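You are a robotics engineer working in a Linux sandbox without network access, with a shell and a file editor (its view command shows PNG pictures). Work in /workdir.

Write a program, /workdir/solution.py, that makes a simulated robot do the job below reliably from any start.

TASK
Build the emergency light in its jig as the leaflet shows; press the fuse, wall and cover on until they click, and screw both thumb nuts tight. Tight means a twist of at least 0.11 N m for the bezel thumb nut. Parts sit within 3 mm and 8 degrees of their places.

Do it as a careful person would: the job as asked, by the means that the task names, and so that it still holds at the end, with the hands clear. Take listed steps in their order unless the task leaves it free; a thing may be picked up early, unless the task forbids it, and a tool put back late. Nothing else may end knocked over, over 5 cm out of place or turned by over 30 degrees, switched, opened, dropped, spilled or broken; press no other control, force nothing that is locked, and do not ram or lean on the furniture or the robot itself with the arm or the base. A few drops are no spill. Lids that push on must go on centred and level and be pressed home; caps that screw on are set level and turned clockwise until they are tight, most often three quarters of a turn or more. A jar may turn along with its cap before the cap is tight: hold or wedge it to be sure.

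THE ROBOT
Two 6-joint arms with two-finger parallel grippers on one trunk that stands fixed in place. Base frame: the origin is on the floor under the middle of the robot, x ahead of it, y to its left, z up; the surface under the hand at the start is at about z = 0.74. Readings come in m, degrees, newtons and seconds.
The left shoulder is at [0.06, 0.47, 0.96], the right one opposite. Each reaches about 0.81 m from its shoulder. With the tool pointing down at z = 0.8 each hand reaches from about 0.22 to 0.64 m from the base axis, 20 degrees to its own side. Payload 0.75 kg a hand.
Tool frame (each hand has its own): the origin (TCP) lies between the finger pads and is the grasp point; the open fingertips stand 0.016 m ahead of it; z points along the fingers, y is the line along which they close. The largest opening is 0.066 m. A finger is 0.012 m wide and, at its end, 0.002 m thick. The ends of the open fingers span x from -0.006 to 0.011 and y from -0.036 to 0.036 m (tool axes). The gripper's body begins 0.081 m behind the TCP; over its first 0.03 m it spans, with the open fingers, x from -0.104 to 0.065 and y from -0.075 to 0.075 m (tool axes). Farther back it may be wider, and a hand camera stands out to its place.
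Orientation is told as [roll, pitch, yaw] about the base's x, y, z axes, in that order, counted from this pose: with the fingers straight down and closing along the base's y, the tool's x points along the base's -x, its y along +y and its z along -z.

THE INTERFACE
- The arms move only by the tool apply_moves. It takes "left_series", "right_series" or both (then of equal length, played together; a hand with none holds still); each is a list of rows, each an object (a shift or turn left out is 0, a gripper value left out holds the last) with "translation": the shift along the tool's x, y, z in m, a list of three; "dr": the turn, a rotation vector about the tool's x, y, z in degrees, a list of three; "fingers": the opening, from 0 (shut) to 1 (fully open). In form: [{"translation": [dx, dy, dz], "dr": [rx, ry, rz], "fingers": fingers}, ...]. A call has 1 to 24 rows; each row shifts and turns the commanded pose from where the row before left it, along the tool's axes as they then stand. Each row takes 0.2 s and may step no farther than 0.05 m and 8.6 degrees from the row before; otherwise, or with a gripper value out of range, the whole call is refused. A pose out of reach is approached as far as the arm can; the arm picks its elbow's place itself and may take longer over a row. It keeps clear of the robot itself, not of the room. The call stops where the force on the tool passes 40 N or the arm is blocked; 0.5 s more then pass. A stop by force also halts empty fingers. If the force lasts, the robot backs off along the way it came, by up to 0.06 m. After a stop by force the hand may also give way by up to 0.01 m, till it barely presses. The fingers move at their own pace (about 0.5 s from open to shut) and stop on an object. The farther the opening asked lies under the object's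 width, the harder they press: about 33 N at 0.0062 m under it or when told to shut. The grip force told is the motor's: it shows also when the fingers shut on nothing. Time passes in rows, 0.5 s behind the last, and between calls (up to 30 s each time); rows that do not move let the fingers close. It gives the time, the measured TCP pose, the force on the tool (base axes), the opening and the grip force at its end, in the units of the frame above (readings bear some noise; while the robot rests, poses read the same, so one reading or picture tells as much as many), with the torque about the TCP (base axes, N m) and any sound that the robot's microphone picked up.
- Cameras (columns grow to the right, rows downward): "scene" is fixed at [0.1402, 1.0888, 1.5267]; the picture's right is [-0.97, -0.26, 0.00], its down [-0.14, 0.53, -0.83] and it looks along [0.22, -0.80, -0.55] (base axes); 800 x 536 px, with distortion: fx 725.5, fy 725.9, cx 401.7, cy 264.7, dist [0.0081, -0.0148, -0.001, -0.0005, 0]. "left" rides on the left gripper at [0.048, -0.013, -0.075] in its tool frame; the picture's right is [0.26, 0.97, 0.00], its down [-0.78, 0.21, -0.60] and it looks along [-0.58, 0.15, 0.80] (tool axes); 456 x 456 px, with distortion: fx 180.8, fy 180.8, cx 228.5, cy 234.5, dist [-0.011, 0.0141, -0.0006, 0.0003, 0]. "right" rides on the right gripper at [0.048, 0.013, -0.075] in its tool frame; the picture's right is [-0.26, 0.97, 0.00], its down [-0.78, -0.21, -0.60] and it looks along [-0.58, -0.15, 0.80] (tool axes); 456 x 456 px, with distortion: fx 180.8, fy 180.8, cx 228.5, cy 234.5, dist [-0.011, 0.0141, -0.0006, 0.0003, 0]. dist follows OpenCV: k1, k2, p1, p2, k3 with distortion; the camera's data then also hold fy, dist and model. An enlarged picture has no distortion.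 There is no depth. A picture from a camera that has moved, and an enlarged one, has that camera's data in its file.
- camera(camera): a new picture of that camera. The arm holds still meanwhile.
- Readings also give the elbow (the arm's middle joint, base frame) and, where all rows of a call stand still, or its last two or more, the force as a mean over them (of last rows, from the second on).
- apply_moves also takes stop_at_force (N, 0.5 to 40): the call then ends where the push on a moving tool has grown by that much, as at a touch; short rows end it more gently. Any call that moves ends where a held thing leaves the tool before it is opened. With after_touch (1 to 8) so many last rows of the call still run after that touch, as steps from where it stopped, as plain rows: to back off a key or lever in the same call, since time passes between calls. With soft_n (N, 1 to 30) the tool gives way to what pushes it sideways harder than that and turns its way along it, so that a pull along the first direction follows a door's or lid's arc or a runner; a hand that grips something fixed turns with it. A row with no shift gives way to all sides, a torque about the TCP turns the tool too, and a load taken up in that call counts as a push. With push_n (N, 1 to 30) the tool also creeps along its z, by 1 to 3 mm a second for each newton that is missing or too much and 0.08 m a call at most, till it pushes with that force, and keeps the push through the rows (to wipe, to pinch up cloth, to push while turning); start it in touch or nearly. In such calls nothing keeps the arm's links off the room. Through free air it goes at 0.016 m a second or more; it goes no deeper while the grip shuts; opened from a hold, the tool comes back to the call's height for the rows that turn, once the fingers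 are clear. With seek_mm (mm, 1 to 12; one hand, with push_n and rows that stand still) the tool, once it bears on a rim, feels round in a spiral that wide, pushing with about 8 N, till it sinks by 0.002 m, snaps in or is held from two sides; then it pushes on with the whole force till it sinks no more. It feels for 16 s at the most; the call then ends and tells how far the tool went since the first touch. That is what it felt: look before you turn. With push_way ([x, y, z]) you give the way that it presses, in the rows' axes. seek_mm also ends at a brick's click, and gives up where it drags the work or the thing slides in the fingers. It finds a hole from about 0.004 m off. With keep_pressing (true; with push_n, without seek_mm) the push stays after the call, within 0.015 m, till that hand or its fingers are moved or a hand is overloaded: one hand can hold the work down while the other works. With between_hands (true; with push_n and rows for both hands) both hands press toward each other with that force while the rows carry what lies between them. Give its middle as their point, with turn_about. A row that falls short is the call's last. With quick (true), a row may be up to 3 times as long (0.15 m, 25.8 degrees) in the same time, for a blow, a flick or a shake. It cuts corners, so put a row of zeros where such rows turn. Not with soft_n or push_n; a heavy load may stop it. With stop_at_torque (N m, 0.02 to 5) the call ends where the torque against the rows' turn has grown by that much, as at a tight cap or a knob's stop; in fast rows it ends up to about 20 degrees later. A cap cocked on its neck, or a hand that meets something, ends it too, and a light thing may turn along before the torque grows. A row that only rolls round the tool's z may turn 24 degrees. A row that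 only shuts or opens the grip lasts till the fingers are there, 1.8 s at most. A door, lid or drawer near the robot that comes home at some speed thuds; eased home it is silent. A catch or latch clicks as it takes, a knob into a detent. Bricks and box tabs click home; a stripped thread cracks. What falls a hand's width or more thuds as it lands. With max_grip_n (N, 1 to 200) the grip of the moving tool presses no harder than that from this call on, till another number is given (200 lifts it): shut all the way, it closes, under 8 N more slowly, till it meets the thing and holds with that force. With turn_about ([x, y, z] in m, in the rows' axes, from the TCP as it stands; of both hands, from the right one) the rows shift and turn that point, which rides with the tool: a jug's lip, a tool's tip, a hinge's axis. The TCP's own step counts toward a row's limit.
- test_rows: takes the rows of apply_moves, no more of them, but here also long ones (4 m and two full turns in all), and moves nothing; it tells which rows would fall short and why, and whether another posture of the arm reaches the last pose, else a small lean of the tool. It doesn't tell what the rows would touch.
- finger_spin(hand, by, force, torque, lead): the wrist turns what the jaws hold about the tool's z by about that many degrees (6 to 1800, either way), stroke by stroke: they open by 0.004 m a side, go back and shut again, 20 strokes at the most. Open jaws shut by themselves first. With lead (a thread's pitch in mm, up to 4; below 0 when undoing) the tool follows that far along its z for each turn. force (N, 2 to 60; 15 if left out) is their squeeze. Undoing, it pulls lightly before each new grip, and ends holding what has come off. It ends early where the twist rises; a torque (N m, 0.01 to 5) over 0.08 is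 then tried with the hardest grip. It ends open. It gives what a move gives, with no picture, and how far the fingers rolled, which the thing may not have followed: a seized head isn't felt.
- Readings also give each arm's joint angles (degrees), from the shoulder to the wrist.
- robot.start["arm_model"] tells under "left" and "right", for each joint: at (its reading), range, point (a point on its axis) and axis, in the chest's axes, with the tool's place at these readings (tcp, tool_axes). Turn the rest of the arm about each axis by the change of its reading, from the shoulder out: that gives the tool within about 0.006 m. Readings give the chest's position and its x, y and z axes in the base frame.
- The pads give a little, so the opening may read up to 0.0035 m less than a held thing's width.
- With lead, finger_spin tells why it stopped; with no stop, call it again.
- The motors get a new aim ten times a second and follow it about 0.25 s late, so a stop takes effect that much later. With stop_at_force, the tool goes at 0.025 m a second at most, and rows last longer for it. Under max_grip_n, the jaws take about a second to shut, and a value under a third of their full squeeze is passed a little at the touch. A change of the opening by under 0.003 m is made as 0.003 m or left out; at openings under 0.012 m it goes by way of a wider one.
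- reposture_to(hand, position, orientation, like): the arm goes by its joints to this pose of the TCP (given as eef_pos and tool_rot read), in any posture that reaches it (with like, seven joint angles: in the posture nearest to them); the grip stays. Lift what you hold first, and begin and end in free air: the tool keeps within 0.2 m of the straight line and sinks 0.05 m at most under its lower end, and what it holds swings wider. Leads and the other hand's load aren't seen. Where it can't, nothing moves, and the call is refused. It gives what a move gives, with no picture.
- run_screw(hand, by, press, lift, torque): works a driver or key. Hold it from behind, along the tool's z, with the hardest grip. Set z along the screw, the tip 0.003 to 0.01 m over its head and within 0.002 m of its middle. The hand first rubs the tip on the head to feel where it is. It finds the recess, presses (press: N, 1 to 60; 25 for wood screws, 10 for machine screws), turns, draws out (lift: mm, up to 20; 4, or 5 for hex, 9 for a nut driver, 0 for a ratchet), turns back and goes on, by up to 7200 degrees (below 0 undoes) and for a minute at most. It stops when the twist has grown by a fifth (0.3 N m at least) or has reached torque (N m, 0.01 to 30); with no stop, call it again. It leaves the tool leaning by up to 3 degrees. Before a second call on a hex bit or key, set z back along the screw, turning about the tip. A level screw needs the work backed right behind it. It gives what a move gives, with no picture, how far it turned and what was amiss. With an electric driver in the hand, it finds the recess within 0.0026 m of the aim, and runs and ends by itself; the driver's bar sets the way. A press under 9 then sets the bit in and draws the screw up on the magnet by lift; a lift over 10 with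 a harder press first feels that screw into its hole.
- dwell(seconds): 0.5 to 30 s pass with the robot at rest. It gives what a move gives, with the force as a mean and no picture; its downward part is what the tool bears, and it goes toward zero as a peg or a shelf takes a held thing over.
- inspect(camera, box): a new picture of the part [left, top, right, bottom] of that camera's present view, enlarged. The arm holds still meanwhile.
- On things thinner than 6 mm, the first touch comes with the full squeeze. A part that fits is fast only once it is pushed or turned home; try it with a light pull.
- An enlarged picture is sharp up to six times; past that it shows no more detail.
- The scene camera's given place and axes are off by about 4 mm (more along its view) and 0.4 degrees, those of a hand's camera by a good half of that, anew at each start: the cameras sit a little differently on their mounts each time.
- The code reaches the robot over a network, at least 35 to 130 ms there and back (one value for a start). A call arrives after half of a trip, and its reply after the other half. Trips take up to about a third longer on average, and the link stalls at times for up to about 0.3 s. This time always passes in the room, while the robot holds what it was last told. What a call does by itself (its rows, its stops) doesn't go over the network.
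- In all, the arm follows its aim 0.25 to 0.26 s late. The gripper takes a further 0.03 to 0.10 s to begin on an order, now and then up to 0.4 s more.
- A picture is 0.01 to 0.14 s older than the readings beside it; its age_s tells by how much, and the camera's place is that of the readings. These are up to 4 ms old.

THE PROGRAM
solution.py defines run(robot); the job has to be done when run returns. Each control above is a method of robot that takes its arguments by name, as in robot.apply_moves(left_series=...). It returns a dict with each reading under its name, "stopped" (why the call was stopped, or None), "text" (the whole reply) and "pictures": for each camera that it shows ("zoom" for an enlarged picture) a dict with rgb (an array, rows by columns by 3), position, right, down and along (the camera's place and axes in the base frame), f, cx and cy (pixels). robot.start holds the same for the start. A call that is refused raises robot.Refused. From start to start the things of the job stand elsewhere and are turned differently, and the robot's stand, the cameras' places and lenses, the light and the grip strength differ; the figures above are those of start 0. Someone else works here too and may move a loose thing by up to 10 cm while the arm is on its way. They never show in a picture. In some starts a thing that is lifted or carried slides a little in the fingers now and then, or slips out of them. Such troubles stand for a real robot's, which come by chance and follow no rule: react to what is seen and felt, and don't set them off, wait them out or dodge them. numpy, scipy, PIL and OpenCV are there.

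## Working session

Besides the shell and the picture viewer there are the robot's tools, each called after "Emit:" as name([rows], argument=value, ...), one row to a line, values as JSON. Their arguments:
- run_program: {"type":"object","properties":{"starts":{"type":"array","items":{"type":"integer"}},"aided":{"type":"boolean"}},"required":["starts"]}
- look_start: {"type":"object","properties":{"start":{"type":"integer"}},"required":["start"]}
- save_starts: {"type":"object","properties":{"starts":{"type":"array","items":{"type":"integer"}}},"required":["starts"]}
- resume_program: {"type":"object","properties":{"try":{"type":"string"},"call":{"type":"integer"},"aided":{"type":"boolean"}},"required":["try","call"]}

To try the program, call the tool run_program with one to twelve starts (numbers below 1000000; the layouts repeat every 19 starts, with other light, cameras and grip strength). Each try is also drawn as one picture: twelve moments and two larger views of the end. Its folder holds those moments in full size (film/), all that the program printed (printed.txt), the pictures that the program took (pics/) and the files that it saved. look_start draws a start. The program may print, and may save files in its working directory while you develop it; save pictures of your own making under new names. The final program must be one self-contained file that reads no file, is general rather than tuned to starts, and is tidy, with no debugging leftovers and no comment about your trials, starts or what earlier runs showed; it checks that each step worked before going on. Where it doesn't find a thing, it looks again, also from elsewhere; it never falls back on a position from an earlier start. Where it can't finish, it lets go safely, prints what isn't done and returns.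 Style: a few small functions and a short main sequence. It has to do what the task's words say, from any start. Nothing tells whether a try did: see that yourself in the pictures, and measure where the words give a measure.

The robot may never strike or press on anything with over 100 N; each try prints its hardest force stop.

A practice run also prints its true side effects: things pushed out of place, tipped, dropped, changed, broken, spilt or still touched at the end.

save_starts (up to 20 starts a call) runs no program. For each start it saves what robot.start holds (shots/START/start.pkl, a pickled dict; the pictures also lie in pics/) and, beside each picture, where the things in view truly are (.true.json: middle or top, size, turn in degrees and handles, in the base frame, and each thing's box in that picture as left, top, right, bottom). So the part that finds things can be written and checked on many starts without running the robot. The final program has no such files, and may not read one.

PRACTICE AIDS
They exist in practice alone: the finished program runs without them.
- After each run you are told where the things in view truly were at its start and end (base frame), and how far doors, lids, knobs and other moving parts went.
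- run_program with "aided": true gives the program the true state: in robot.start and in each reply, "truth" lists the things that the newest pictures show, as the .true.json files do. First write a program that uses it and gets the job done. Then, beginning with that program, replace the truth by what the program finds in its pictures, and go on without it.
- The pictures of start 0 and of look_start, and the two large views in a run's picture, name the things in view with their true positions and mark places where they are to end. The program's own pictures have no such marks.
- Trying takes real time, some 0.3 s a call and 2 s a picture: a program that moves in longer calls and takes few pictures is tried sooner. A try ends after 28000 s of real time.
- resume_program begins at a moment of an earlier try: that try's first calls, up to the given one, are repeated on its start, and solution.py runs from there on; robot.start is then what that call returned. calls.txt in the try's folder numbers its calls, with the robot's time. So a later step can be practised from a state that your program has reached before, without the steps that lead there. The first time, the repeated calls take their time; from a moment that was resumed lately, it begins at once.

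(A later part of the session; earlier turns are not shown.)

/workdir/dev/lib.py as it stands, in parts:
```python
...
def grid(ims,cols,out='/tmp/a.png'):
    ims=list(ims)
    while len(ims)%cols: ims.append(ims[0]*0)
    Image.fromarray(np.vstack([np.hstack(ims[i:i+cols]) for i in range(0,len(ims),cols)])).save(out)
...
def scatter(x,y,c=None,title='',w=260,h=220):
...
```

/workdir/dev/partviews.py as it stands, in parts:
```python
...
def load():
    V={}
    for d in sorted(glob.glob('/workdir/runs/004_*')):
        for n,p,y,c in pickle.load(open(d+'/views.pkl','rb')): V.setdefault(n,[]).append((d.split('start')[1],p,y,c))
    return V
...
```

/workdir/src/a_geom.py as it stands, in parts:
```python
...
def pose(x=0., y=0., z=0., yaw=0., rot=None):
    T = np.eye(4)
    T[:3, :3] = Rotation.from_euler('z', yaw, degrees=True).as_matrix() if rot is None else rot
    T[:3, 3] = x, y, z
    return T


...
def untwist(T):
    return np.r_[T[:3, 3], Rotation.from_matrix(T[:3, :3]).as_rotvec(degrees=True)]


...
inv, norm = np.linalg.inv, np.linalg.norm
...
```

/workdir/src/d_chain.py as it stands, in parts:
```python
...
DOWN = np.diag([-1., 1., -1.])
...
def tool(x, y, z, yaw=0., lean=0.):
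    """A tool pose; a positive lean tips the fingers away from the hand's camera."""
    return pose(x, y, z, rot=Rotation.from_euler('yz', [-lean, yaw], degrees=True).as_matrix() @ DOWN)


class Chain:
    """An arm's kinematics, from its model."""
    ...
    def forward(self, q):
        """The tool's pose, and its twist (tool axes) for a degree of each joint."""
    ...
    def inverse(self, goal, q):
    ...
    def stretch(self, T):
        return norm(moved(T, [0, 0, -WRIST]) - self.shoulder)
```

View /tmp/a.png

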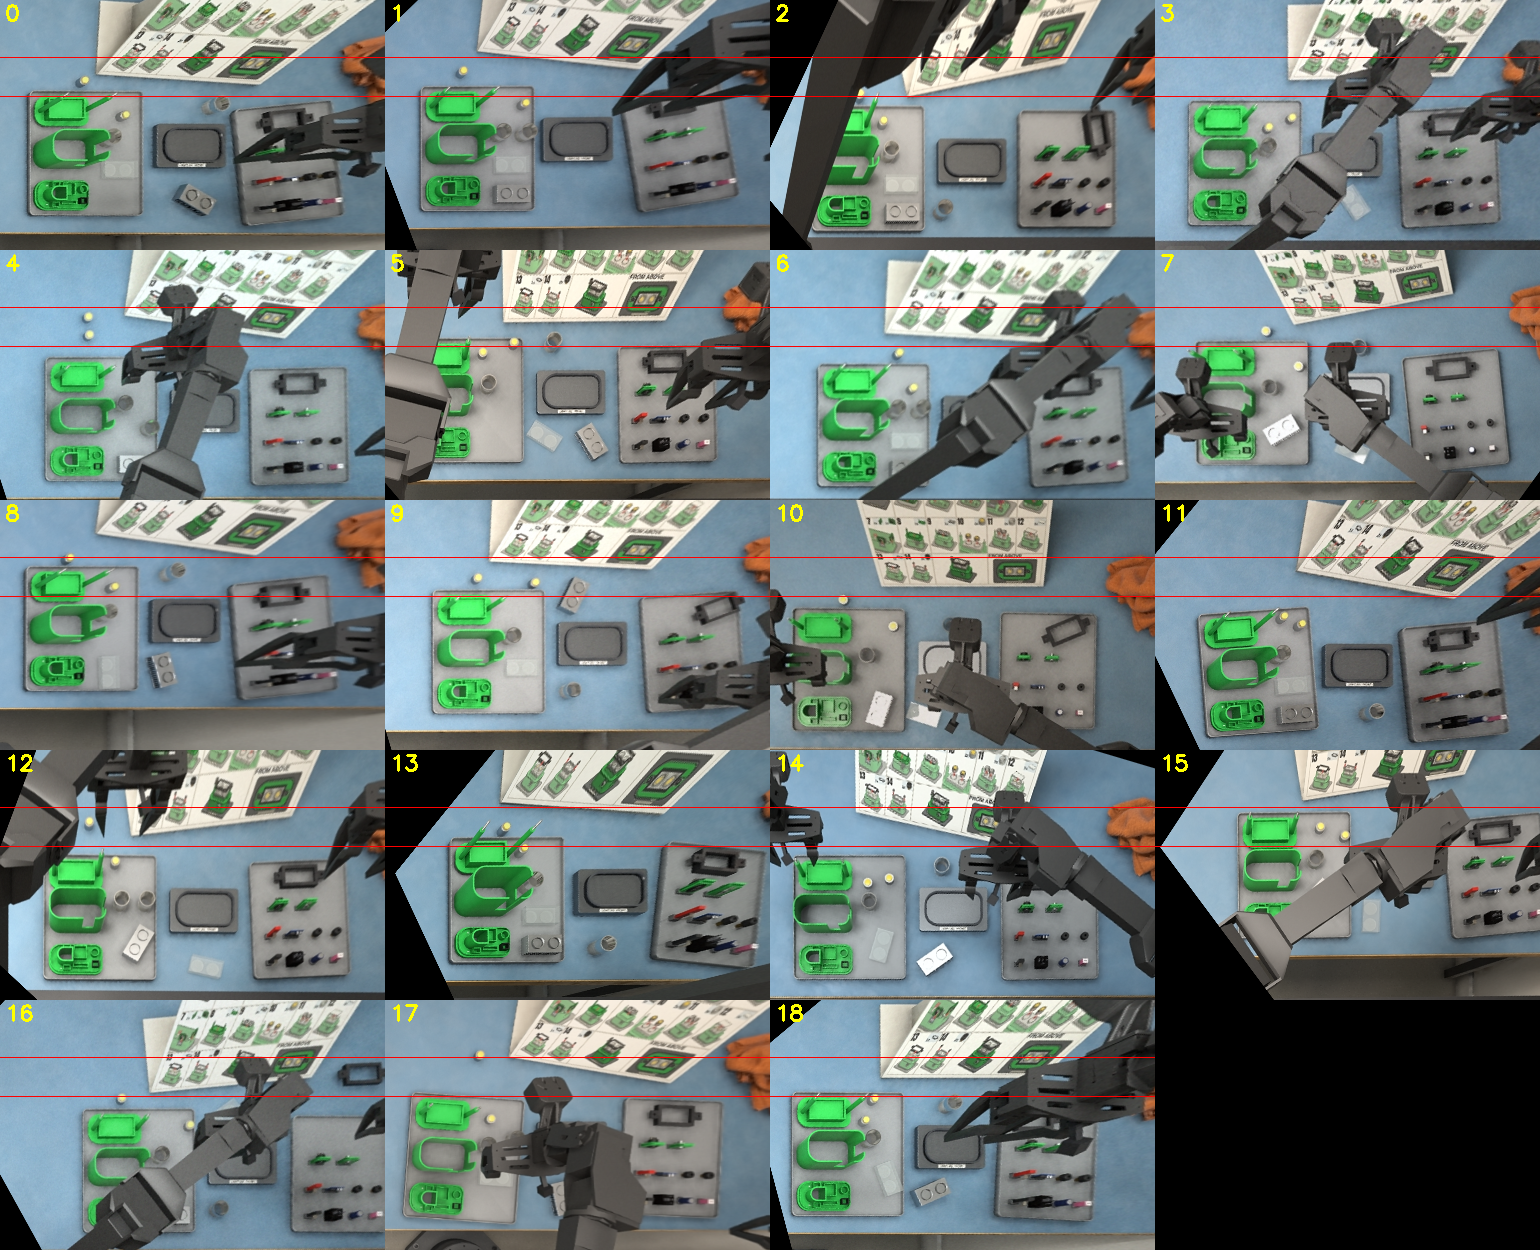

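```bash
cd /workdir; cat > dev/harness.py <<'E'


# ================================================================ DEV HARNESS
import pickle, time, signal, traceback, sys, os
np.set_printoptions(precision=2, suppress=True, linewidth=190)


class Timeout(BaseException):
    pass


def _alarm(*a):
    raise Timeout()


class Spy:
    def __init__(s, robot, n=0):
        s.r, s.n, s.start, s.Refused, s.t0, s.truth, s.clock, s.last = robot, n, robot.start, robot.Refused, time.time(), {}, 0, robot.start

    def __getattr__(s, name):
        if name.startswith('__'):
            raise AttributeError(name)
        f = getattr(s.r, name)

        def call(**k):
            if time.time() - s.t0 > LIMIT:
                raise Timeout()
            s.n += 1
            r = f(**k)
            s.clock = r.get('clock', s.clock)
            s.last = r
            return r
        return call


def run(robot):
    try:
        signal.signal(signal.SIGALRM, _alarm)
        signal.alarm(LIMIT + 60)
    except Exception as e:
        print('no alarm', e)
    spy = Spy(robot)
    try:
        dev_run(spy)
    except Timeout:
        print('WATCHDOG')
        traceback.print_exc(file=sys.stdout)
    except Exception:
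        traceback.print_exc(file=sys.stdout)
    try:
        signal.alarm(0)
    except Exception:
        pass
    print('END calls', spy.n, 'clock', spy.clock, 'real', round(time.time() - spy.t0), 'cpu', round(time.process_time()))
E
cat > dev/exp2.py <<'E'
LIMIT=420
def readpose(r,h): return pose(*np.multiply(r[h+'_eef_pos'],1000),rot=Rotation.from_euler('xyz',r[h+'_tool_rot'],degrees=True).as_matrix()@DOWN)
class A_:
    def __init__(s,robot,h):
        s.robot=robot;s.h=h;s.ch=Chain(robot.start['arm_model'][h],robot.start['chest position']);s.upd(robot.start);s.aim=s.q.copy();s.sg=-1 if h=='left' else 1
    def upd(s,r):
        s.r=r;s.read=readpose(r,s.h);s.qj=np.array(r[s.h+'_joint angles'])[s.ch.used];s.q=s.ch.inverse(s.read,s.qj)
    def rows(s,qs):
        rows=[];T=s.ch.forward(s.aim)[0]
        for q in qs:
            N=s.ch.forward(q)[0];v=untwist(inv(T)@N);T=N;rows.append({'translation':(v[:3]/1000).tolist(),'dr':v[3:].tolist()})
        s.aim=qs[-1];return rows
    def ik(s,T,yaw):
        az=np.degrees(np.arctan2(T[1,3]-s.ch.shoulder[1],T[0,3]-s.ch.shoulder[0]))
        return s.ch.inverse(T,np.array([s.sg*az,30,80,0,70,s.sg*(az-yaw)]))
    def go(s,T,yaw,g=None):
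        q1=s.ik(T,yaw);q0=s.aim
        for n in range(2,80):
            w=np.r_[.5,np.ones(n-2),.5,.15];t=np.cumsum(w)/w.sum();qs=[q0+(q1-q0)*a for a in t]
            Ts=[s.ch.forward(q)[0] for q in [q0]+qs];v=np.array([untwist(inv(a)@b) for a,b in zip(Ts,Ts[1:])])
            if norm(v[:,:3],axis=1).max()<47 and norm(v[:,3:],axis=1).max()<8.4: break
        rows=s.rows(qs)
        if g is not None: rows[0]['fingers']=g
        for i in range(0,len(rows),24):
            r=s.robot.apply_moves(**{s.h+'_series':rows[i:i+24]});s.upd(r)
            if 'reach' in r['text'] or r['stopped']: print(r['text'][:300]);s.aim=s.q.copy();break
    def view(s,p,dist,dyaw=0,lean=0):
        az=np.degrees(np.arctan2(p[1]-s.ch.shoulder[1],p[0]-s.ch.shoulder[0]));yaw=az+dyaw
        for extra in range(0,60,2):
            R=Rotation.from_rotvec(extra*np.array([np.sin(np.radians(az)),-np.cos(np.radians(az)),0]),degrees=True).as_matrix()@tool(0,0,0,yaw,lean)[:3,:3]
            T=pose(*(p-R@[48,13*s.sg,dist-75]),rot=R)
            if s.ch.stretch(T)<575: s.go(T,yaw);return True
    def shot(s,box): return s.robot.inspect(camera=s.h,box=box)['pictures']['zoom']
def dev_run(robot):
    A={h:A_(robot,h) for h in('left','right')};out=[];tr={}
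    for t in robot.start['truth']: tr[(t['name'],tuple(t['centre']))]=t
    ch=[t for t in tr.values() if t['name']=='light chassis'][0]['centre'];jig=np.array([ch[0]*1e3+130,ch[1]*1e3-325,752])
    A['right'].go(tool(300,-400,980),0)
    for h,a in A.items():
        a.view(np.array([470,-30,750.]),330);out.append((h,'over',a.shot([88,0,368,280]),a.r))
        for dist,dy,lean in[(260,0,0),(200,70,0),(220,-70,0),(170,0,30),(300,0,-10),(190,130,0)]:
            if a.view(jig,dist,dy,lean): out.append((h,'jig',a.shot([108,0,348,240]),a.r))
        for g in(.25,1):
            a.upd(robot.apply_moves(**{h+'_series':[{'fingers':g}]}));out.append((h,'finger',a.shot([128,130,328,330]),a.r))
        for y,xs in[(60,(320,470,620)),(270,(620,470,320))]:
            for x in xs:
                a.view(np.array([x,-a.sg*y-30,750.]),280)
                for box in([48,10,238,200],[218,10,408,200]): out.append((h,'survey',a.shot(box),a.r))
                for t in robot.last.get('truth',[]): tr[(t['name'],tuple(t['centre']))]=t
        a.go(tool(300,-a.sg*400,980),0)
    log=[]
    if abs(jig[1]+325-ch[1]*1e3)<1 and HYST:
        for r,z in((560,830),(380,860)):
            for h,a in A.items(): a.go(tool(60+r*.96,-a.sg*(470-r*.28),z+30,a.sg*16,10),a.sg*16)
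            band=np.array([.3,.9,.5,.3,.3,.3]);q0={h:a.aim.copy() for h,a in A.items()}
            for k in list(range(1,7))+list(range(5,-7,-1))+list(range(-5,5)):
                r_=robot.apply_moves(**{h+'_series':a.rows([q0[h]+band*k*.4]) for h,a in A.items()})
                for h,a in A.items(): a.upd(r_);log.append((h,r,k,a.aim,a.q,a.qj,r_[h+'_ft_force']))
        print(r_['text']);print(r_.keys())
    pickle.dump((out,robot.start,list(tr.values()),log),open('data.pkl','wb'))
HYST=True
E
cat src/a_geom.py src/d_chain.py dev/harness.py dev/exp2.py > solution.py
```

```text
(no output)
```

Emit:
run_program(starts=[0,8,10,15,16,7], aided=true)

```text
start 0: the program ran to its end; ended at 130 s after 135 calls; force stops 0; side effects: none; picture: runs/007_start0/film.png
truly, at the start (base frame, m): light chassis middle [0.346, 0.35, 0.759], turned -90.0 degrees; heat sink middle [0.335, 0.009, 0.75], turned -120.0 degrees; lamp lens middle [0.412, 0.204, 0.75], turned -90.0 degrees; reflector cup middle [0.49, 0.236, 0.756], turned -90.0 degrees; led module middle [0.639, 0.294, 0.748], turned 173.0 degrees; reflector cup middle [0.575, -0.04, 0.752], turned 43.0 degrees; led module middle [0.549, 0.195, 0.752], turned 0.0 degrees; lens bezel middle [0.538, -0.22, 0.75], turned -84.0 degrees; red battery contact middle [0.376, -0.154, 0.763], turned -84.0 degrees; black battery contact middle [0.308, -0.161, 0.763], turned -84.0 degrees; changeover relay middle [0.321, -0.217, 0.762], turned -84.0 degrees; charger board middle [0.384, -0.21, 0.757], turned -84.0 degrees; capacitor middle [0.327, -0.274, 0.757], turned -84.0 degrees; switch panel middle [0.46, -0.165, 0.761], turned -84.0 degrees; housing wall middle [0.454, 0.35, 0.772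], turned -90.0 degrees; lamp cover middle [0.562, 0.35, 0.785], turned -90.0 degrees
truly, at the end (base frame, m): light chassis middle [0.346, 0.35, 0.759], turned -90.0 degrees; heat sink middle [0.335, 0.009, 0.75], turned -120.0 degrees; lamp lens middle [0.412, 0.204, 0.75], turned -90.0 degrees; reflector cup middle [0.49, 0.236, 0.756], turned -90.0 degrees; led module middle [0.639, 0.294, 0.748], turned 173.0 degrees; reflector cup middle [0.575, -0.04, 0.752], turned 43.0 degrees; led module middle [0.549, 0.195, 0.752], turned 0.0 degrees; lens bezel middle [0.538, -0.22, 0.75], turned -84.0 degrees; red battery contact middle [0.376, -0.154, 0.763], turned -84.0 degrees; black battery contact middle [0.308, -0.161, 0.763], turned -84.0 degrees; changeover relay middle [0.321, -0.217, 0.762], turned -84.0 degrees; charger board middle [0.384, -0.21, 0.757], turned -84.0 degrees; capacitor middle [0.327, -0.274, 0.757], turned -84.0 degrees; switch panel middle [0.46, -0.165, 0.761], turned -84.0 degrees; socket panel middle [0.464, -0.237, 0.761], turned -84.0 degrees; housing wall middle [0.454, 0.35, 0.772], turned -90.0 degrees
clock: 130.3
left_eef_pos: [0.4186, 0.3605, 0.881]
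left_tool_rot: [-1.0, -8.3, -15.4]
left_ft_force: [1.7, 0.3, 1.9]
left_moment: [0.03, -0.25, -0.05]
left_finger_gap: 0.0657
left_grip_force: 0.0
left_joint angles: [16.5, 7.7, 0.0, 116.9, 1.2, 47.1, 0.2]
left_elbow: [0.1551, 0.442, 1.2491]
right_eef_pos: [0.4164, -0.3588, 0.8817]
right_tool_rot: [1.1, -8.4, 15.3]
right_ft_force: [0.9, -0.4, 3.4]
right_moment: [0.08, 0.0, -0.09]
right_finger_gap: 0.0655
right_grip_force: 0.0
right_joint angles: [16.8, 7.4, 0.0, 117.3, 1.2, 46.9, 0.6]
right_elbow: [0.1529, -0.4419, 1.25]
left joints allow a turn about the tool's z of: [170.0, -170.0]
right joints allow a turn about the tool's z of: [170.0, -170.0]
chest position: [0.0001, 0.0001, 0.9598]
chest axes: [[1.0, 0.0, 0.0], [0.0, 1.0, 0.0], [0.0, 0.0, 1.0]]
dict_keys(['stopped', 'text', 'clock', 'left_eef_pos', 'left_tool_rot', 'left_ft_force', 'left_moment', 'left_finger_gap', 'left_grip_force', 'left_joint angles', 'left_elbow', 'right_eef_pos', 'right_tool_rot', 'right_ft_force', 'right_moment', 'right_finger_gap', 'right_grip_force', 'right_joint angles', 'right_elbow', "left joints allow a turn about the tool's z of", "right joints allow a turn about the tool's z of", 'chest position', 'chest axes', 'truth', 'pictures'])
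END calls 135 clock 130.3 real 97 cpu 2

start 8: the program ran to its end; ended at 142 s after 135 calls; force stops 0; side effects: none; picture: runs/007_start8/film.png
truly, at the start (base frame, m): light chassis middle [0.396, 0.35, 0.759], turned -90.0 degrees; heat sink middle [0.397, 0.08, 0.75], turned 16.0 degrees; lamp lens middle [0.391, 0.22, 0.75], turned -178.0 degrees; reflector cup middle [0.54, 0.236, 0.756], turned -90.0 degrees; led module middle [0.608, 0.213, 0.752], turned -105.0 degrees; reflector cup middle [0.646, 0.06, 0.752], turned 143.0 degrees; led module middle [0.684, 0.324, 0.748], turned -1.0 degrees; lens bezel middle [0.588, -0.226, 0.75], turned -84.0 degrees; red battery contact middle [0.426, -0.159, 0.763], turned -84.0 degrees; black battery contact middle [0.358, -0.166, 0.763], turned -84.0 degrees; changeover relay middle [0.371, -0.222, 0.762], turned -84.0 degrees; charger board middle [0.434, -0.216, 0.757], turned -84.0 degrees; capacitor middle [0.376, -0.279, 0.757], turned -84.0 degrees; switch panel middle [0.51, -0.171, 0.761], turned -84.0 degrees; socket panel middle [0.514, -0.243, 0.761], turned -84.0 degrees; housing wall middle [0.504, 0.35, 0.772], turned -90.0 degrees
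truly, at the end (base frame, m): light chassis middle [0.396, 0.35, 0.759], turned -90.0 degrees; heat sink middle [0.397, 0.08, 0.75], turned 16.0 degrees; lamp lens middle [0.391, 0.22, 0.75], turned -178.0 degrees; reflector cup middle [0.54, 0.236, 0.756], turned -90.0 degrees; led module middle [0.608, 0.213, 0.752], turned -105.0 degrees; reflector cup middle [0.646, 0.06, 0.752], turned 143.0 degrees; led module middle [0.684, 0.324, 0.748], turned -1.0 degrees; lens bezel middle [0.588, -0.226, 0.75], turned -84.0 degrees; red battery contact middle [0.426, -0.159, 0.763], turned -84.0 degrees; black battery contact middle [0.358, -0.166, 0.763], turned -84.0 degrees; changeover relay middle [0.371, -0.222, 0.762], turned -84.0 degrees; charger board middle [0.434, -0.216, 0.757], turned -84.0 degrees; capacitor middle [0.376, -0.279, 0.757], turned -84.0 degrees; housing wall middle [0.504, 0.35, 0.772], turned -90.0 degrees; lamp cover middle [0.612, 0.35, 0.785], turned -90.0 degrees; cartridge fuse middle [0.381, -0.331, 0.756], turned -84.0 degrees
clock: 142.2
left_eef_pos: [0.4189, 0.3613, 0.881]
left_tool_rot: [-0.8, -8.2, -15.5]
left_ft_force: [0.8, 0.1, 5.1]
left_moment: [0.13, 0.08, -0.09]
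left_finger_gap: 0.0659
left_grip_force: 0.1
left_joint angles: [16.5, 7.8, 0.0, 116.8, 0.8, 47.2, 0.4]
left_elbow: [0.1561, 0.4419, 1.2489]
right_eef_pos: [0.417, -0.3597, 0.8806]
right_tool_rot: [1.2, -8.2, 15.7]
right_ft_force: [-0.5, -0.2, 3.4]
right_moment: [0.02, -0.12, 0.02]
right_finger_gap: 0.0659
right_grip_force: 0.0
right_joint angles: [16.6, 7.6, 0.0, 117.2, 1.4, 47.0, -0.1]
right_elbow: [0.154, -0.442, 1.2501]
left joints allow a turn about the tool's z of: [170.0, -170.0]
right joints allow a turn about the tool's z of: [170.0, -170.0]
chest position: [0.0, 0.0002, 0.96]
chest axes: [[1.0, 0.0, 0.0], [0.0, 1.0, 0.0], [0.0, 0.0, 1.0]]
dict_keys(['stopped', 'text', 'clock', 'left_eef_pos', 'left_tool_rot', 'left_ft_force', 'left_moment', 'left_finger_gap', 'left_grip_force', 'left_joint angles', 'left_elbow', 'right_eef_pos', 'right_tool_rot', 'right_ft_force', 'right_moment', 'right_finger_gap', 'right_grip_force', 'right_joint angles', 'right_elbow', "left joints allow a turn about the tool's z of", "right joints allow a turn about the tool's z of", 'chest position', 'chest axes', 'truth', 'pictures'])
END calls 135 clock 142.2 real 92 cpu 2

start 10: the program ran to its end; ended at 130 s after 135 calls; force stops 0; side effects: none; picture: runs/007_start10/film.png
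truly, at the start (base frame, m): light chassis middle [0.296, 0.35, 0.759], turned -90.0 degrees; heat sink middle [0.303, 0.207, 0.754], turned -18.0 degrees; lamp lens middle [0.289, 0.094, 0.746], turned -108.0 degrees; reflector cup middle [0.44, 0.236, 0.756], turned -90.0 degrees; led module middle [0.584, 0.302, 0.748], turned -7.0 degrees; reflector cup middle [0.519, 0.025, 0.752], turned 177.0 degrees; led module middle [0.516, 0.172, 0.752], turned -90.0 degrees; lens bezel middle [0.509, -0.273, 0.75], turned 113.0 degrees; red battery contact middle [0.36, -0.144, 0.763], turned -91.0 degrees; black battery contact middle [0.292, -0.143, 0.763], turned -91.0 degrees; changeover relay middle [0.298, -0.2, 0.762], turned -91.0 degrees; charger board middle [0.362, -0.201, 0.757], turned -91.0 degrees; capacitor middle [0.297, -0.257, 0.757], turned -91.0 degrees; switch panel middle [0.442, -0.165, 0.761], turned -91.0 degrees; socket panel middle [0.438, -0.237, 0.761], turned -91.0 degrees; housing wall middle [0.404, 0.35, 0.772], turned -90.0 degrees
truly, at the end (base frame, m): light chassis middle [0.296, 0.35, 0.759], turned -90.0 degrees; heat sink middle [0.303, 0.207, 0.754], turned -18.0 degrees; lamp lens middle [0.289, 0.094, 0.746], turned -108.0 degrees; reflector cup middle [0.44, 0.236, 0.756], turned -90.0 degrees; led module middle [0.584, 0.302, 0.748], turned -7.0 degrees; reflector cup middle [0.519, 0.025, 0.752], turned 177.0 degrees; led module middle [0.516, 0.172, 0.752], turned -90.0 degrees; lens bezel middle [0.509, -0.273, 0.75], turned 113.0 degrees; red battery contact middle [0.36, -0.144, 0.763], turned -91.0 degrees; black battery contact middle [0.292, -0.143, 0.763], turned -91.0 degrees; changeover relay middle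 [0.298, -0.2, 0.762], turned -91.0 degrees; charger board middle [0.362, -0.201, 0.757], turned -91.0 degrees; capacitor middle [0.297, -0.257, 0.757], turned -91.0 degrees; switch panel middle [0.442, -0.165, 0.761], turned -91.0 degrees; socket panel middle [0.438, -0.237, 0.761], turned -91.0 degrees; housing wall middle [0.404, 0.35, 0.772], turned -90.0 degrees
clock: 129.5
left_eef_pos: [0.4187, 0.3599, 0.8807]
left_tool_rot: [-0.8, -8.0, -15.5]
left_ft_force: [1.1, 0.0, 3.5]
left_moment: [0.08, -0.13, -0.07]
left_finger_gap: 0.0659
left_grip_force: 0.1
left_joint angles: [16.7, 7.9, 0.0, 116.7, 0.9, 47.4, 0.6]
left_elbow: [0.156, 0.4408, 1.2493]
right_eef_pos: [0.4151, -0.3604, 0.8772]
right_tool_rot: [1.3, -7.5, 15.2]
right_ft_force: [-2.7, -1.4, 0.8]
right_moment: [0.11, -0.31, -0.04]
right_finger_gap: 0.0659
right_grip_force: 0.0
right_joint angles: [16.5, 8.0, 0.0, 117.4, 1.6, 47.1, 0.1]
right_elbow: [0.157, -0.4409, 1.2488]
left joints allow a turn about the tool's z of: [170.0, -170.0]
right joints allow a turn about the tool's z of: [170.0, -170.0]
chest position: [0.0, 0.0, 0.9602]
chest axes: [[1.0, 0.0, 0.0], [0.0, 1.0, 0.0], [0.0, 0.0, 1.0]]
dict_keys(['stopped', 'text', 'clock', 'left_eef_pos', 'left_tool_rot', 'left_ft_force', 'left_moment', 'left_finger_gap', 'left_grip_force', 'left_joint angles', 'left_elbow', 'right_eef_pos', 'right_tool_rot', 'right_ft_force', 'right_moment', 'right_finger_gap', 'right_grip_force', 'right_joint angles', 'right_elbow', "left joints allow a turn about the tool's z of", "right joints allow a turn about the tool's z of", 'chest position', 'chest axes', 'truth', 'pictures'])
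END calls 135 clock 129.5 real 95 cpu 2

start 15: the program ran to its end; ended at 132 s after 135 calls; force stops 0; side effects: none; picture: runs/007_start15/film.png
truly, at the start (base frame, m): light chassis middle [0.396, 0.2, 0.759], turned -90.0 degrees; heat sink middle [0.448, 0.054, 0.754], turned 46.0 degrees; lamp lens middle [0.399, -0.059, 0.746], turned 177.0 degrees; reflector cup middle [0.54, 0.086, 0.756], turned -90.0 degrees; led module middle [0.622, 0.072, 0.752], turned 25.0 degrees; reflector cup middle [0.63, -0.149, 0.752], turned -74.0 degrees; led module middle [0.6, 0.01, 0.752], turned -122.0 degrees; lens bezel middle [0.605, -0.371, 0.75], turned -85.0 degrees; red battery contact middle [0.444, -0.302, 0.763], turned -85.0 degrees; black battery contact middle [0.377, -0.308, 0.763], turned -85.0 degrees; changeover relay middle [0.388, -0.364, 0.762], turned -85.0 degrees; charger board middle [0.452, -0.359, 0.757], turned -85.0 degrees; capacitor middle [0.393, -0.421, 0.757], turned -85.0 degrees; switch panel middle [0.528, -0.315, 0.761], turned -85.0 degrees; socket panel middle [0.531, -0.387, 0.761], turned -85.0 degrees; housing wall middle [0.504, 0.2, 0.772], turned -90.0 degrees
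truly, at the end (base frame, m): light chassis middle [0.396, 0.2, 0.759], turned -90.0 degrees; heat sink middle [0.448, 0.054, 0.754], turned 46.0 degrees; lamp lens middle [0.399, -0.059, 0.746], turned 177.0 degrees; reflector cup middle [0.54, 0.086, 0.756], turned -90.0 degrees; led module middle [0.622, 0.072, 0.752], turned 25.0 degrees; reflector cup middle [0.63, -0.149, 0.752], turned -74.0 degrees; led module middle [0.6, 0.01, 0.752], turned -122.0 degrees; lens bezel middle [0.605, -0.371, 0.75], turned -85.0 degrees; red battery contact middle [0.444, -0.302, 0.763], turned -85.0 degrees; black battery contact middle [0.377, -0.308, 0.763], turned -85.0 degrees; changeover relay middle [0.388, -0.364, 0.762], turned -85.0 degrees; charger board middle [0.452, -0.359, 0.757], turned -85.0 degrees; capacitor middle [0.393, -0.421, 0.757], turned -85.0 degrees; switch panel middle [0.528, -0.315, 0.761], turned -85.0 degrees; socket panel middle [0.531, -0.387, 0.761], turned -85.0 degrees; housing wall middle [0.504, 0.2, 0.772], turned -90.0 degrees
clock: 131.6
left_eef_pos: [0.4179, 0.3588, 0.8804]
left_tool_rot: [-1.1, -8.2, -15.5]
left_ft_force: [1.7, 0.0, 5.1]
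left_moment: [0.01, 0.2, -0.02]
left_finger_gap: 0.0659
left_grip_force: 0.0
left_joint angles: [16.8, 7.8, 0.0, 117.0, 1.3, 47.1, 0.3]
left_elbow: [0.156, 0.441, 1.2491]
right_eef_pos: [0.4175, -0.3613, 0.879]
right_tool_rot: [0.9, -7.9, 15.2]
right_ft_force: [-1.1, 0.1, 1.9]
right_moment: [0.02, -0.27, 0.02]
right_finger_gap: 0.0659
right_grip_force: 0.2
right_joint angles: [16.5, 8.0, 0.0, 117.0, 1.0, 47.2, 0.6]
right_elbow: [0.1559, -0.4409, 1.2488]
left joints allow a turn about the tool's z of: [170.0, -170.0]
right joints allow a turn about the tool's z of: [170.0, -170.0]
chest position: [0.0, 0.0, 0.96]
chest axes: [[1.0, 0.0, 0.0], [0.0, 1.0, 0.0], [0.0, 0.0, 1.0]]
dict_keys(['stopped', 'text', 'clock', 'left_eef_pos', 'left_tool_rot', 'left_ft_force', 'left_moment', 'left_finger_gap', 'left_grip_force', 'left_joint angles', 'left_elbow', 'right_eef_pos', 'right_tool_rot', 'right_ft_force', 'right_moment', 'right_finger_gap', 'right_grip_force', 'right_joint angles', 'right_elbow', "left joints allow a turn about the tool's z of", "right joints allow a turn about the tool's z of", 'chest position', 'chest axes', 'truth', 'pictures'])
END calls 135 clock 131.6 real 93 cpu 2

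start 16: the program ran to its end; ended at 139 s after 135 calls; force stops 0; side effects: none; picture: runs/007_start16/film.png
truly, at the start (base frame, m): light chassis middle [0.296, 0.2, 0.759], turned -90.0 degrees; heat sink middle [0.286, 0.054, 0.754], turned -90.0 degrees; lamp lens middle [0.548, -0.085, 0.746], turned -53.0 degrees; reflector cup middle [0.44, 0.086, 0.756], turned -90.0 degrees; led module middle [0.518, 0.009, 0.752], turned 17.0 degrees; reflector cup middle [0.303, -0.066, 0.752], turned -18.0 degrees; led module middle [0.59, 0.182, 0.748], turned -19.0 degrees; lens bezel middle [0.652, -0.443, 0.746], turned -88.0 degrees; red battery contact middle [0.347, -0.301, 0.763], turned -91.0 degrees; black battery contact middle [0.279, -0.301, 0.763], turned -91.0 degrees; changeover relay middle [0.285, -0.358, 0.762], turned -91.0 degrees; charger board middle [0.349, -0.358, 0.757], turned -91.0 degrees; capacitor middle [0.285, -0.415, 0.757], turned -91.0 degrees; switch panel middle [0.429, -0.322, 0.761], turned -91.0 degrees; socket panel middle [0.426, -0.394, 0.761], turned -91.0 degrees; housing wall middle [0.404, 0.2, 0.772], turned -90.0 degrees
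truly, at the end (base frame, m): light chassis middle [0.296, 0.2, 0.759], turned -90.0 degrees; heat sink middle [0.286, 0.054, 0.754], turned -90.0 degrees; lamp lens middle [0.548, -0.085, 0.746], turned -53.0 degrees; reflector cup middle [0.44, 0.086, 0.756], turned -90.0 degrees; led module middle [0.518, 0.009, 0.752], turned 17.0 degrees; reflector cup middle [0.303, -0.066, 0.752], turned -18.0 degrees; led module middle [0.59, 0.182, 0.748], turned -19.0 degrees; lens bezel middle [0.652, -0.443, 0.746], turned -88.0 degrees; red battery contact middle [0.347, -0.301, 0.763], turned -91.0 degrees; black battery contact middle [0.279, -0.301, 0.763], turned -91.0 degrees; changeover relay middle [0.285, -0.358, 0.762], turned -91.0 degrees; charger board middle [0.349, -0.358, 0.757], turned -91.0 degrees; capacitor middle [0.285, -0.415, 0.757], turned -91.0 degrees; switch panel middle [0.429, -0.322, 0.761], turned -91.0 degrees; socket panel middle [0.426, -0.394, 0.761], turned -91.0 degrees; housing wall middle [0.404, 0.2, 0.772], turned -90.0 degrees
clock: 138.7
left_eef_pos: [0.4169, 0.3607, 0.88]
left_tool_rot: [-1.1, -8.1, -15.4]
left_ft_force: [2.6, 0.0, 4.3]
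left_moment: [0.02, 0.23, 0.04]
left_finger_gap: 0.066
left_grip_force: 0.0
left_joint angles: [16.6, 7.7, 0.0, 117.2, 1.3, 47.1, 0.2]
left_elbow: [0.1549, 0.442, 1.249]
right_eef_pos: [0.4165, -0.3607, 0.8798]
right_tool_rot: [0.9, -7.9, 15.8]
right_ft_force: [-2.1, -0.4, 1.7]
right_moment: [-0.03, -0.25, 0.0]
right_finger_gap: 0.0656
right_grip_force: 0.0
right_joint angles: [16.7, 7.7, 0.0, 117.1, 1.0, 47.3, 0.1]
right_elbow: [0.155, -0.442, 1.2491]
left joints allow a turn about the tool's z of: [170.0, -170.0]
right joints allow a turn about the tool's z of: [170.0, -170.0]
chest position: [-0.0, -0.0, 0.96]
chest axes: [[1.0, 0.0, 0.0], [0.0, 1.0, 0.0], [0.0, 0.0, 1.0]]
dict_keys(['stopped', 'text', 'clock', 'left_eef_pos', 'left_tool_rot', 'left_ft_force', 'left_moment', 'left_finger_gap', 'left_grip_force', 'left_joint angles', 'left_elbow', 'right_eef_pos', 'right_tool_rot', 'right_ft_force', 'right_moment', 'right_finger_gap', 'right_grip_force', 'right_joint angles', 'right_elbow', "left joints allow a turn about the tool's z of", "right joints allow a turn about the tool's z of", 'chest position', 'chest axes', 'truth', 'pictures'])
END calls 135 clock 138.7 real 93 cpu 2

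start 7: the program ran to its end; ended at 131 s after 135 calls; force stops 0; side effects: none; picture: runs/007_start7/film.png
truly, at the start (base frame, m): light chassis middle [0.346, 0.3, 0.759], turned -90.0 degrees; heat sink middle [0.383, 0.159, 0.754], turned 120.0 degrees; lamp lens middle [0.331, -0.019, 0.746], turned 66.0 degrees; reflector cup middle [0.49, 0.186, 0.756], turned -90.0 degrees; led module middle [0.638, 0.2, 0.748], turned 111.0 degrees; reflector cup middle [0.593, -0.042, 0.752], turned -124.0 degrees; led module middle [0.546, 0.115, 0.752], turned 22.0 degrees; lens bezel middle [0.54, -0.276, 0.75], turned -84.0 degrees; red battery contact middle [0.378, -0.21, 0.763], turned -84.0 degrees; black battery contact middle [0.311, -0.217, 0.763], turned -84.0 degrees; changeover relay middle [0.323, -0.273, 0.762], turned -84.0 degrees; charger board middle [0.386, -0.267, 0.757], turned -84.0 degrees; capacitor middle [0.329, -0.33, 0.757], turned -84.0 degrees; switch panel middle [0.462, -0.222, 0.761], turned -84.0 degrees; socket panel middle [0.466, -0.294, 0.761], turned -84.0 degrees; housing wall middle [0.454, 0.3, 0.772], turned -90.0 degrees
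truly, at the end (base frame, m): light chassis middle [0.346, 0.3, 0.759], turned -90.0 degrees; heat sink middle [0.383, 0.159, 0.754], turned 120.0 degrees; lamp lens middle [0.331, -0.019, 0.746], turned 66.0 degrees; reflector cup middle [0.49, 0.186, 0.756], turned -90.0 degrees; led module middle [0.638, 0.2, 0.748], turned 111.0 degrees; reflector cup middle [0.593, -0.042, 0.752], turned -124.0 degrees; led module middle [0.546, 0.115, 0.752], turned 22.0 degrees; lens bezel middle [0.54, -0.276, 0.75], turned -84.0 degrees; red battery contact middle [0.378, -0.21, 0.763], turned -84.0 degrees; black battery contact middle [0.311, -0.217, 0.763], turned -84.0 degrees; changeover relay middle [0.323, -0.273, 0.762], turned -84.0 degrees; charger board middle [0.386, -0.267, 0.757], turned -84.0 degrees; capacitor middle [0.329, -0.33, 0.757], turned -84.0 degrees; switch panel middle [0.462, -0.222, 0.761], turned -84.0 degrees; socket panel middle [0.466, -0.294, 0.761], turned -84.0 degrees; housing wall middle [0.454, 0.3, 0.772], turned -90.0 degrees
clock: 131.2
left_eef_pos: [0.4177, 0.3605, 0.8798]
left_tool_rot: [-1.0, -8.0, -15.5]
left_ft_force: [0.1, -1.0, 3.5]
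left_moment: [0.03, 0.1, -0.01]
left_finger_gap: 0.0659
left_grip_force: 0.1
left_joint angles: [16.6, 7.9, 0.0, 117.0, 1.1, 47.2, 0.3]
left_elbow: [0.156, 0.4411, 1.2489]
right_eef_pos: [0.4179, -0.3597, 0.88]
right_tool_rot: [1.4, -8.2, 15.4]
right_ft_force: [0.8, 0.0, 3.1]
right_moment: [-0.02, -0.16, 0.0]
right_finger_gap: 0.0659
right_grip_force: 0.2
right_joint angles: [16.5, 7.8, 0.0, 117.1, 1.7, 46.9, -0.1]
right_elbow: [0.156, -0.4421, 1.2491]
left joints allow a turn about the tool's z of: [170.0, -170.0]
right joints allow a turn about the tool's z of: [170.0, -170.0]
chest position: [0.0, 0.0, 0.9602]
chest axes: [[1.0, 0.0, 0.0], [0.0, 1.0, 0.0], [0.0, 0.0, 1.0]]
dict_keys(['stopped', 'text', 'clock', 'left_eef_pos', 'left_tool_rot', 'left_ft_force', 'left_moment', 'left_finger_gap', 'left_grip_force', 'left_joint angles', 'left_elbow', 'right_eef_pos', 'right_tool_rot', 'right_ft_force', 'right_moment', 'right_finger_gap', 'right_grip_force', 'right_joint angles', 'right_elbow', "left joints allow a turn about the tool's z of", "right joints allow a turn about the tool's z of", 'chest position', 'chest axes', 'truth', 'pictures'])
END calls 135 clock 131.2 real 93 cpu 2
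```

```bash
cd /workdir; for d in runs/007*; do echo $d; ls -la --time-style=full-iso $d/solution.py $d/data.pkl | awk '{print $7,$9}'; tail -n 1 $d/printed.txt; done; cat runs/007_start0/printed.txt
```

```text
runs/007_start0
14:43:45.612849989 runs/007_start0/data.pkl
14:42:08.008609078 runs/007_start0/solution.py
END calls 135 clock 130.3 real 97 cpu 2
runs/007_start10
14:43:44.464850041 runs/007_start10/data.pkl
14:42:08.657714443 runs/007_start10/solution.py
END calls 135 clock 129.5 real 95 cpu 2
runs/007_start15
14:43:43.124850101 runs/007_start15/data.pkl
14:42:08.922880953 runs/007_start15/solution.py
END calls 135 clock 131.6 real 93 cpu 2
runs/007_start16
14:44:08.836848946 runs/007_start16/data.pkl
14:42:35.180433305 runs/007_start16/solution.py
END calls 135 clock 138.7 real 93 cpu 2
runs/007_start7
14:43:41.433719984 runs/007_start7/data.pkl
14:42:07.816603705 runs/007_start7/solution.py
END calls 135 clock 131.2 real 93 cpu 2
runs/007_start8
14:44:08.220848974 runs/007_start8/data.pkl
14:42:35.082881477 runs/007_start8/solution.py
END calls 135 clock 142.2 real 92 cpu 2
clock: 130.3
left_eef_pos: [0.4186, 0.3605, 0.881]
left_tool_rot: [-1.0, -8.3, -15.4]
left_ft_force: [1.7, 0.3, 1.9]
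left_moment: [0.03, -0.25, -0.05]
left_finger_gap: 0.0657
left_grip_force: 0.0
left_joint angles: [16.5, 7.7, 0.0, 116.9, 1.2, 47.1, 0.2]
left_elbow: [0.1551, 0.442, 1.2491]
right_eef_pos: [0.4164, -0.3588, 0.8817]
right_tool_rot: [1.1, -8.4, 15.3]
right_ft_force: [0.9, -0.4, 3.4]
right_moment: [0.08, 0.0, -0.09]
right_finger_gap: 0.0655
right_grip_force: 0.0
right_joint angles: [16.8, 7.4, 0.0, 117.3, 1.2, 46.9, 0.6]
right_elbow: [0.1529, -0.4419, 1.25]
left joints allow a turn about the tool's z of: [170.0, -170.0]
right joints allow a turn about the tool's z of: [170.0, -170.0]
chest position: [0.0001, 0.0001, 0.9598]
chest axes: [[1.0, 0.0, 0.0], [0.0, 1.0, 0.0], [0.0, 0.0, 1.0]]
dict_keys(['stopped', 'text', 'clock', 'left_eef_pos', 'left_tool_rot', 'left_ft_force', 'left_moment', 'left_finger_gap', 'left_grip_force', 'left_joint angles', 'left_elbow', 'right_eef_pos', 'right_tool_rot', 'right_ft_force', 'right_moment', 'right_finger_gap', 'right_grip_force', 'right_joint angles', 'right_elbow', "left joints allow a turn about the tool's z of", "right joints allow a turn about the tool's z of", 'chest position', 'chest axes', 'truth', 'pictures'])
END calls 135 clock 130.3 real 97 cpu 2
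```

```bash
cd /workdir; export OMP_NUM_THREADS=1 OPENBLAS_NUM_THREADS=1
cat > dev/an8.py <<'E'
exec(open('/workdir/dev/lib.py').read())
ims=[]
for s in(0,7,8,10,15,16):
    out,start,tr,log=pickle.load(open(f'/workdir/runs/007_start{s}/data.pkl','rb'))
    for h in('left','right'):
        for r in(560,380):
            L=[l for l in log if l[0]==h and l[1]==r];A=np.array([l[3] for l in L]);Q=np.array([(l[4]+l[5])/2 for l in L]);E=A-Q
            up=E[[3,4,5,25,26,27]];dn=E[13:18]
            print(s,h[0],r,'play',(up.mean(0)-dn.mean(0))/2,'bias',(up.mean(0)+dn.mean(0))/2,'sd',(up.std(0)+dn.std(0))/2)
            if s in(0,10) and (r==560 or h=='left'): ims+=[scatter(A[:,j]-A[:,j].mean(),Q[:,j]-Q[:,j].mean(),np.arange(len(L)),f'{s} {h} {r} j{j+1}',260,190) for j in range(6)]
grid(ims,6)
E
timeout 100 python dev/an8.py
```

```text
0 l 560 play [ 0.15  1.01  0.02  0.1   0.24 -0.01] bias [-0.   -0.83  0.45 -0.53 -0.44  0.26] sd [0.07 0.12 0.15 0.08 0.19 0.14]
0 l 380 play [ 0.12  0.69  0.21  0.06  0.3  -0.08] bias [ 0.13 -0.21  0.1  -0.74 -0.15  0.55] sd [0.07 0.07 0.05 0.09 0.12 0.11]
0 r 560 play [ 0.06  0.91  0.25  0.09  0.06 -0.05] bias [ 0.13 -0.66 -0.03 -0.94 -0.02  0.47] sd [0.07 0.15 0.14 0.09 0.18 0.1 ]
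0 r 380 play [-0.04  0.76  0.35  0.13  0.12 -0.08] bias [ 0.14 -0.18 -0.32 -1.13  0.24  0.63] sd [0.09 0.1  0.08 0.14 0.08 0.26]
7 l 560 play [0.15 1.   0.06 0.08 0.25 0.01] bias [-0.02 -0.92  0.37 -0.65 -0.37  0.2 ] sd [0.04 0.09 0.12 0.11 0.1  0.12]
7 l 380 play [ 0.12  0.68  0.26  0.05  0.17 -0.01] bias [ 0.01 -0.4   0.07 -0.85 -0.03  0.36] sd [0.04 0.08 0.07 0.12 0.14 0.16]
7 r 560 play [0.15 0.95 0.23 0.09 0.15 0.19] bias [ 0.04 -0.85 -0.05 -0.88 -0.05  0.22] sd [0.04 0.14 0.11 0.11 0.15 0.09]
7 r 380 play [ 0.15  0.61  0.41 -0.02  0.1   0.06] bias [ 0.12 -0.3  -0.31 -1.05  0.29  0.74] sd [0.08 0.08 0.08 0.14 0.1  0.16]
8 l 560 play [ 0.2   0.88  0.27 -0.    0.09  0.23] bias [ 0.01 -0.93  0.5  -0.47 -0.47  0.12] sd [0.08 0.09 0.12 0.1  0.14 0.17]
8 l 380 play [0.2  0.7  0.32 0.1  0.17 0.03] bias [ 0.07 -0.35  0.07 -0.59 -0.06  0.42] sd [0.05 0.08 0.08 0.05 0.07 0.09]
8 r 560 play [ 0.09  1.03 -0.01  0.08  0.19  0.13] bias [ 0.01 -0.64 -0.11 -0.89 -0.08  0.26] sd [0.07 0.16 0.17 0.13 0.13 0.1 ]
8 r 380 play [0.06 0.7  0.35 0.05 0.12 0.18] bias [ 0.14 -0.12 -0.31 -1.08  0.19  0.72] sd [0.06 0.04 0.06 0.18 0.05 0.17]
10 l 560 play [0.13 1.02 0.12 0.17 0.21 0.05] bias [-0.08 -1.13  0.63 -0.46 -0.6  -0.05] sd [0.07 0.1  0.11 0.11 0.1  0.08]
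10 l 380 play [ 0.02  0.62  0.48  0.15  0.03 -0.2 ] bias [ 0.07 -0.61  0.31 -0.57 -0.09  0.39] sd [0.1  0.14 0.12 0.1  0.09 0.19]
10 r 560 play [0.01 0.76 0.35 0.09 0.04 0.13] bias [ 0.14 -0.78 -0.53 -1.02  0.2   0.28] sd [0.08 0.1  0.19 0.07 0.17 0.13]
10 r 380 play [ 0.    0.61  0.34  0.08  0.24 -0.06] bias [ 0.34 -0.29 -0.49 -1.38  0.31  0.94] sd [0.06 0.1  0.09 0.08 0.14 0.2 ]
15 l 560 play [ 0.09  1.01  0.18  0.13  0.2  -0.07] bias [ 0.08 -0.86  0.38 -0.92 -0.28  0.27] sd [0.08 0.13 0.22 0.11 0.13 0.12]
15 l 380 play [ 0.07  0.57  0.42  0.04  0.08 -0.04] bias [ 0.02 -0.21 -0.19 -1.08  0.24  0.63] sd [0.06 0.09 0.07 0.15 0.12 0.1 ]
15 r 560 play [0.11 0.98 0.18 0.09 0.22 0.06] bias [-0.01 -0.78  0.23 -0.44 -0.2  -0.04] sd [0.08 0.1  0.16 0.08 0.12 0.09]
15 r 380 play [ 0.07  0.61  0.35  0.11  0.04 -0.16] bias [ 0.05 -0.27 -0.21 -0.62  0.28  0.34] sd [0.05 0.13 0.1  0.07 0.11 0.09]
16 l 560 play [ 0.09  0.79  0.47  0.07 -0.06 -0.02] bias [ 0.09 -0.72 -0.1  -0.79 -0.09  0.23] sd [0.08 0.18 0.13 0.08 0.14 0.15]
16 l 380 play [ 0.04  0.62  0.32  0.09  0.11 -0.05] bias [ 0.22 -0.28 -0.21 -1.09  0.13  0.71] sd [0.07 0.12 0.08 0.07 0.11 0.12]
16 r 560 play [0.09 0.97 0.26 0.2  0.1  0.09] bias [ 0.01 -0.83  0.27 -0.61 -0.34  0.18] sd [0.08 0.11 0.19 0.1  0.13 0.16]
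16 r 380 play [0.07 0.69 0.33 0.11 0.13 0.01] bias [ 0.03 -0.2  -0.2  -0.67  0.17  0.51] sd [0.07 0.11 0.08 0.11 0.15 0.12]
```

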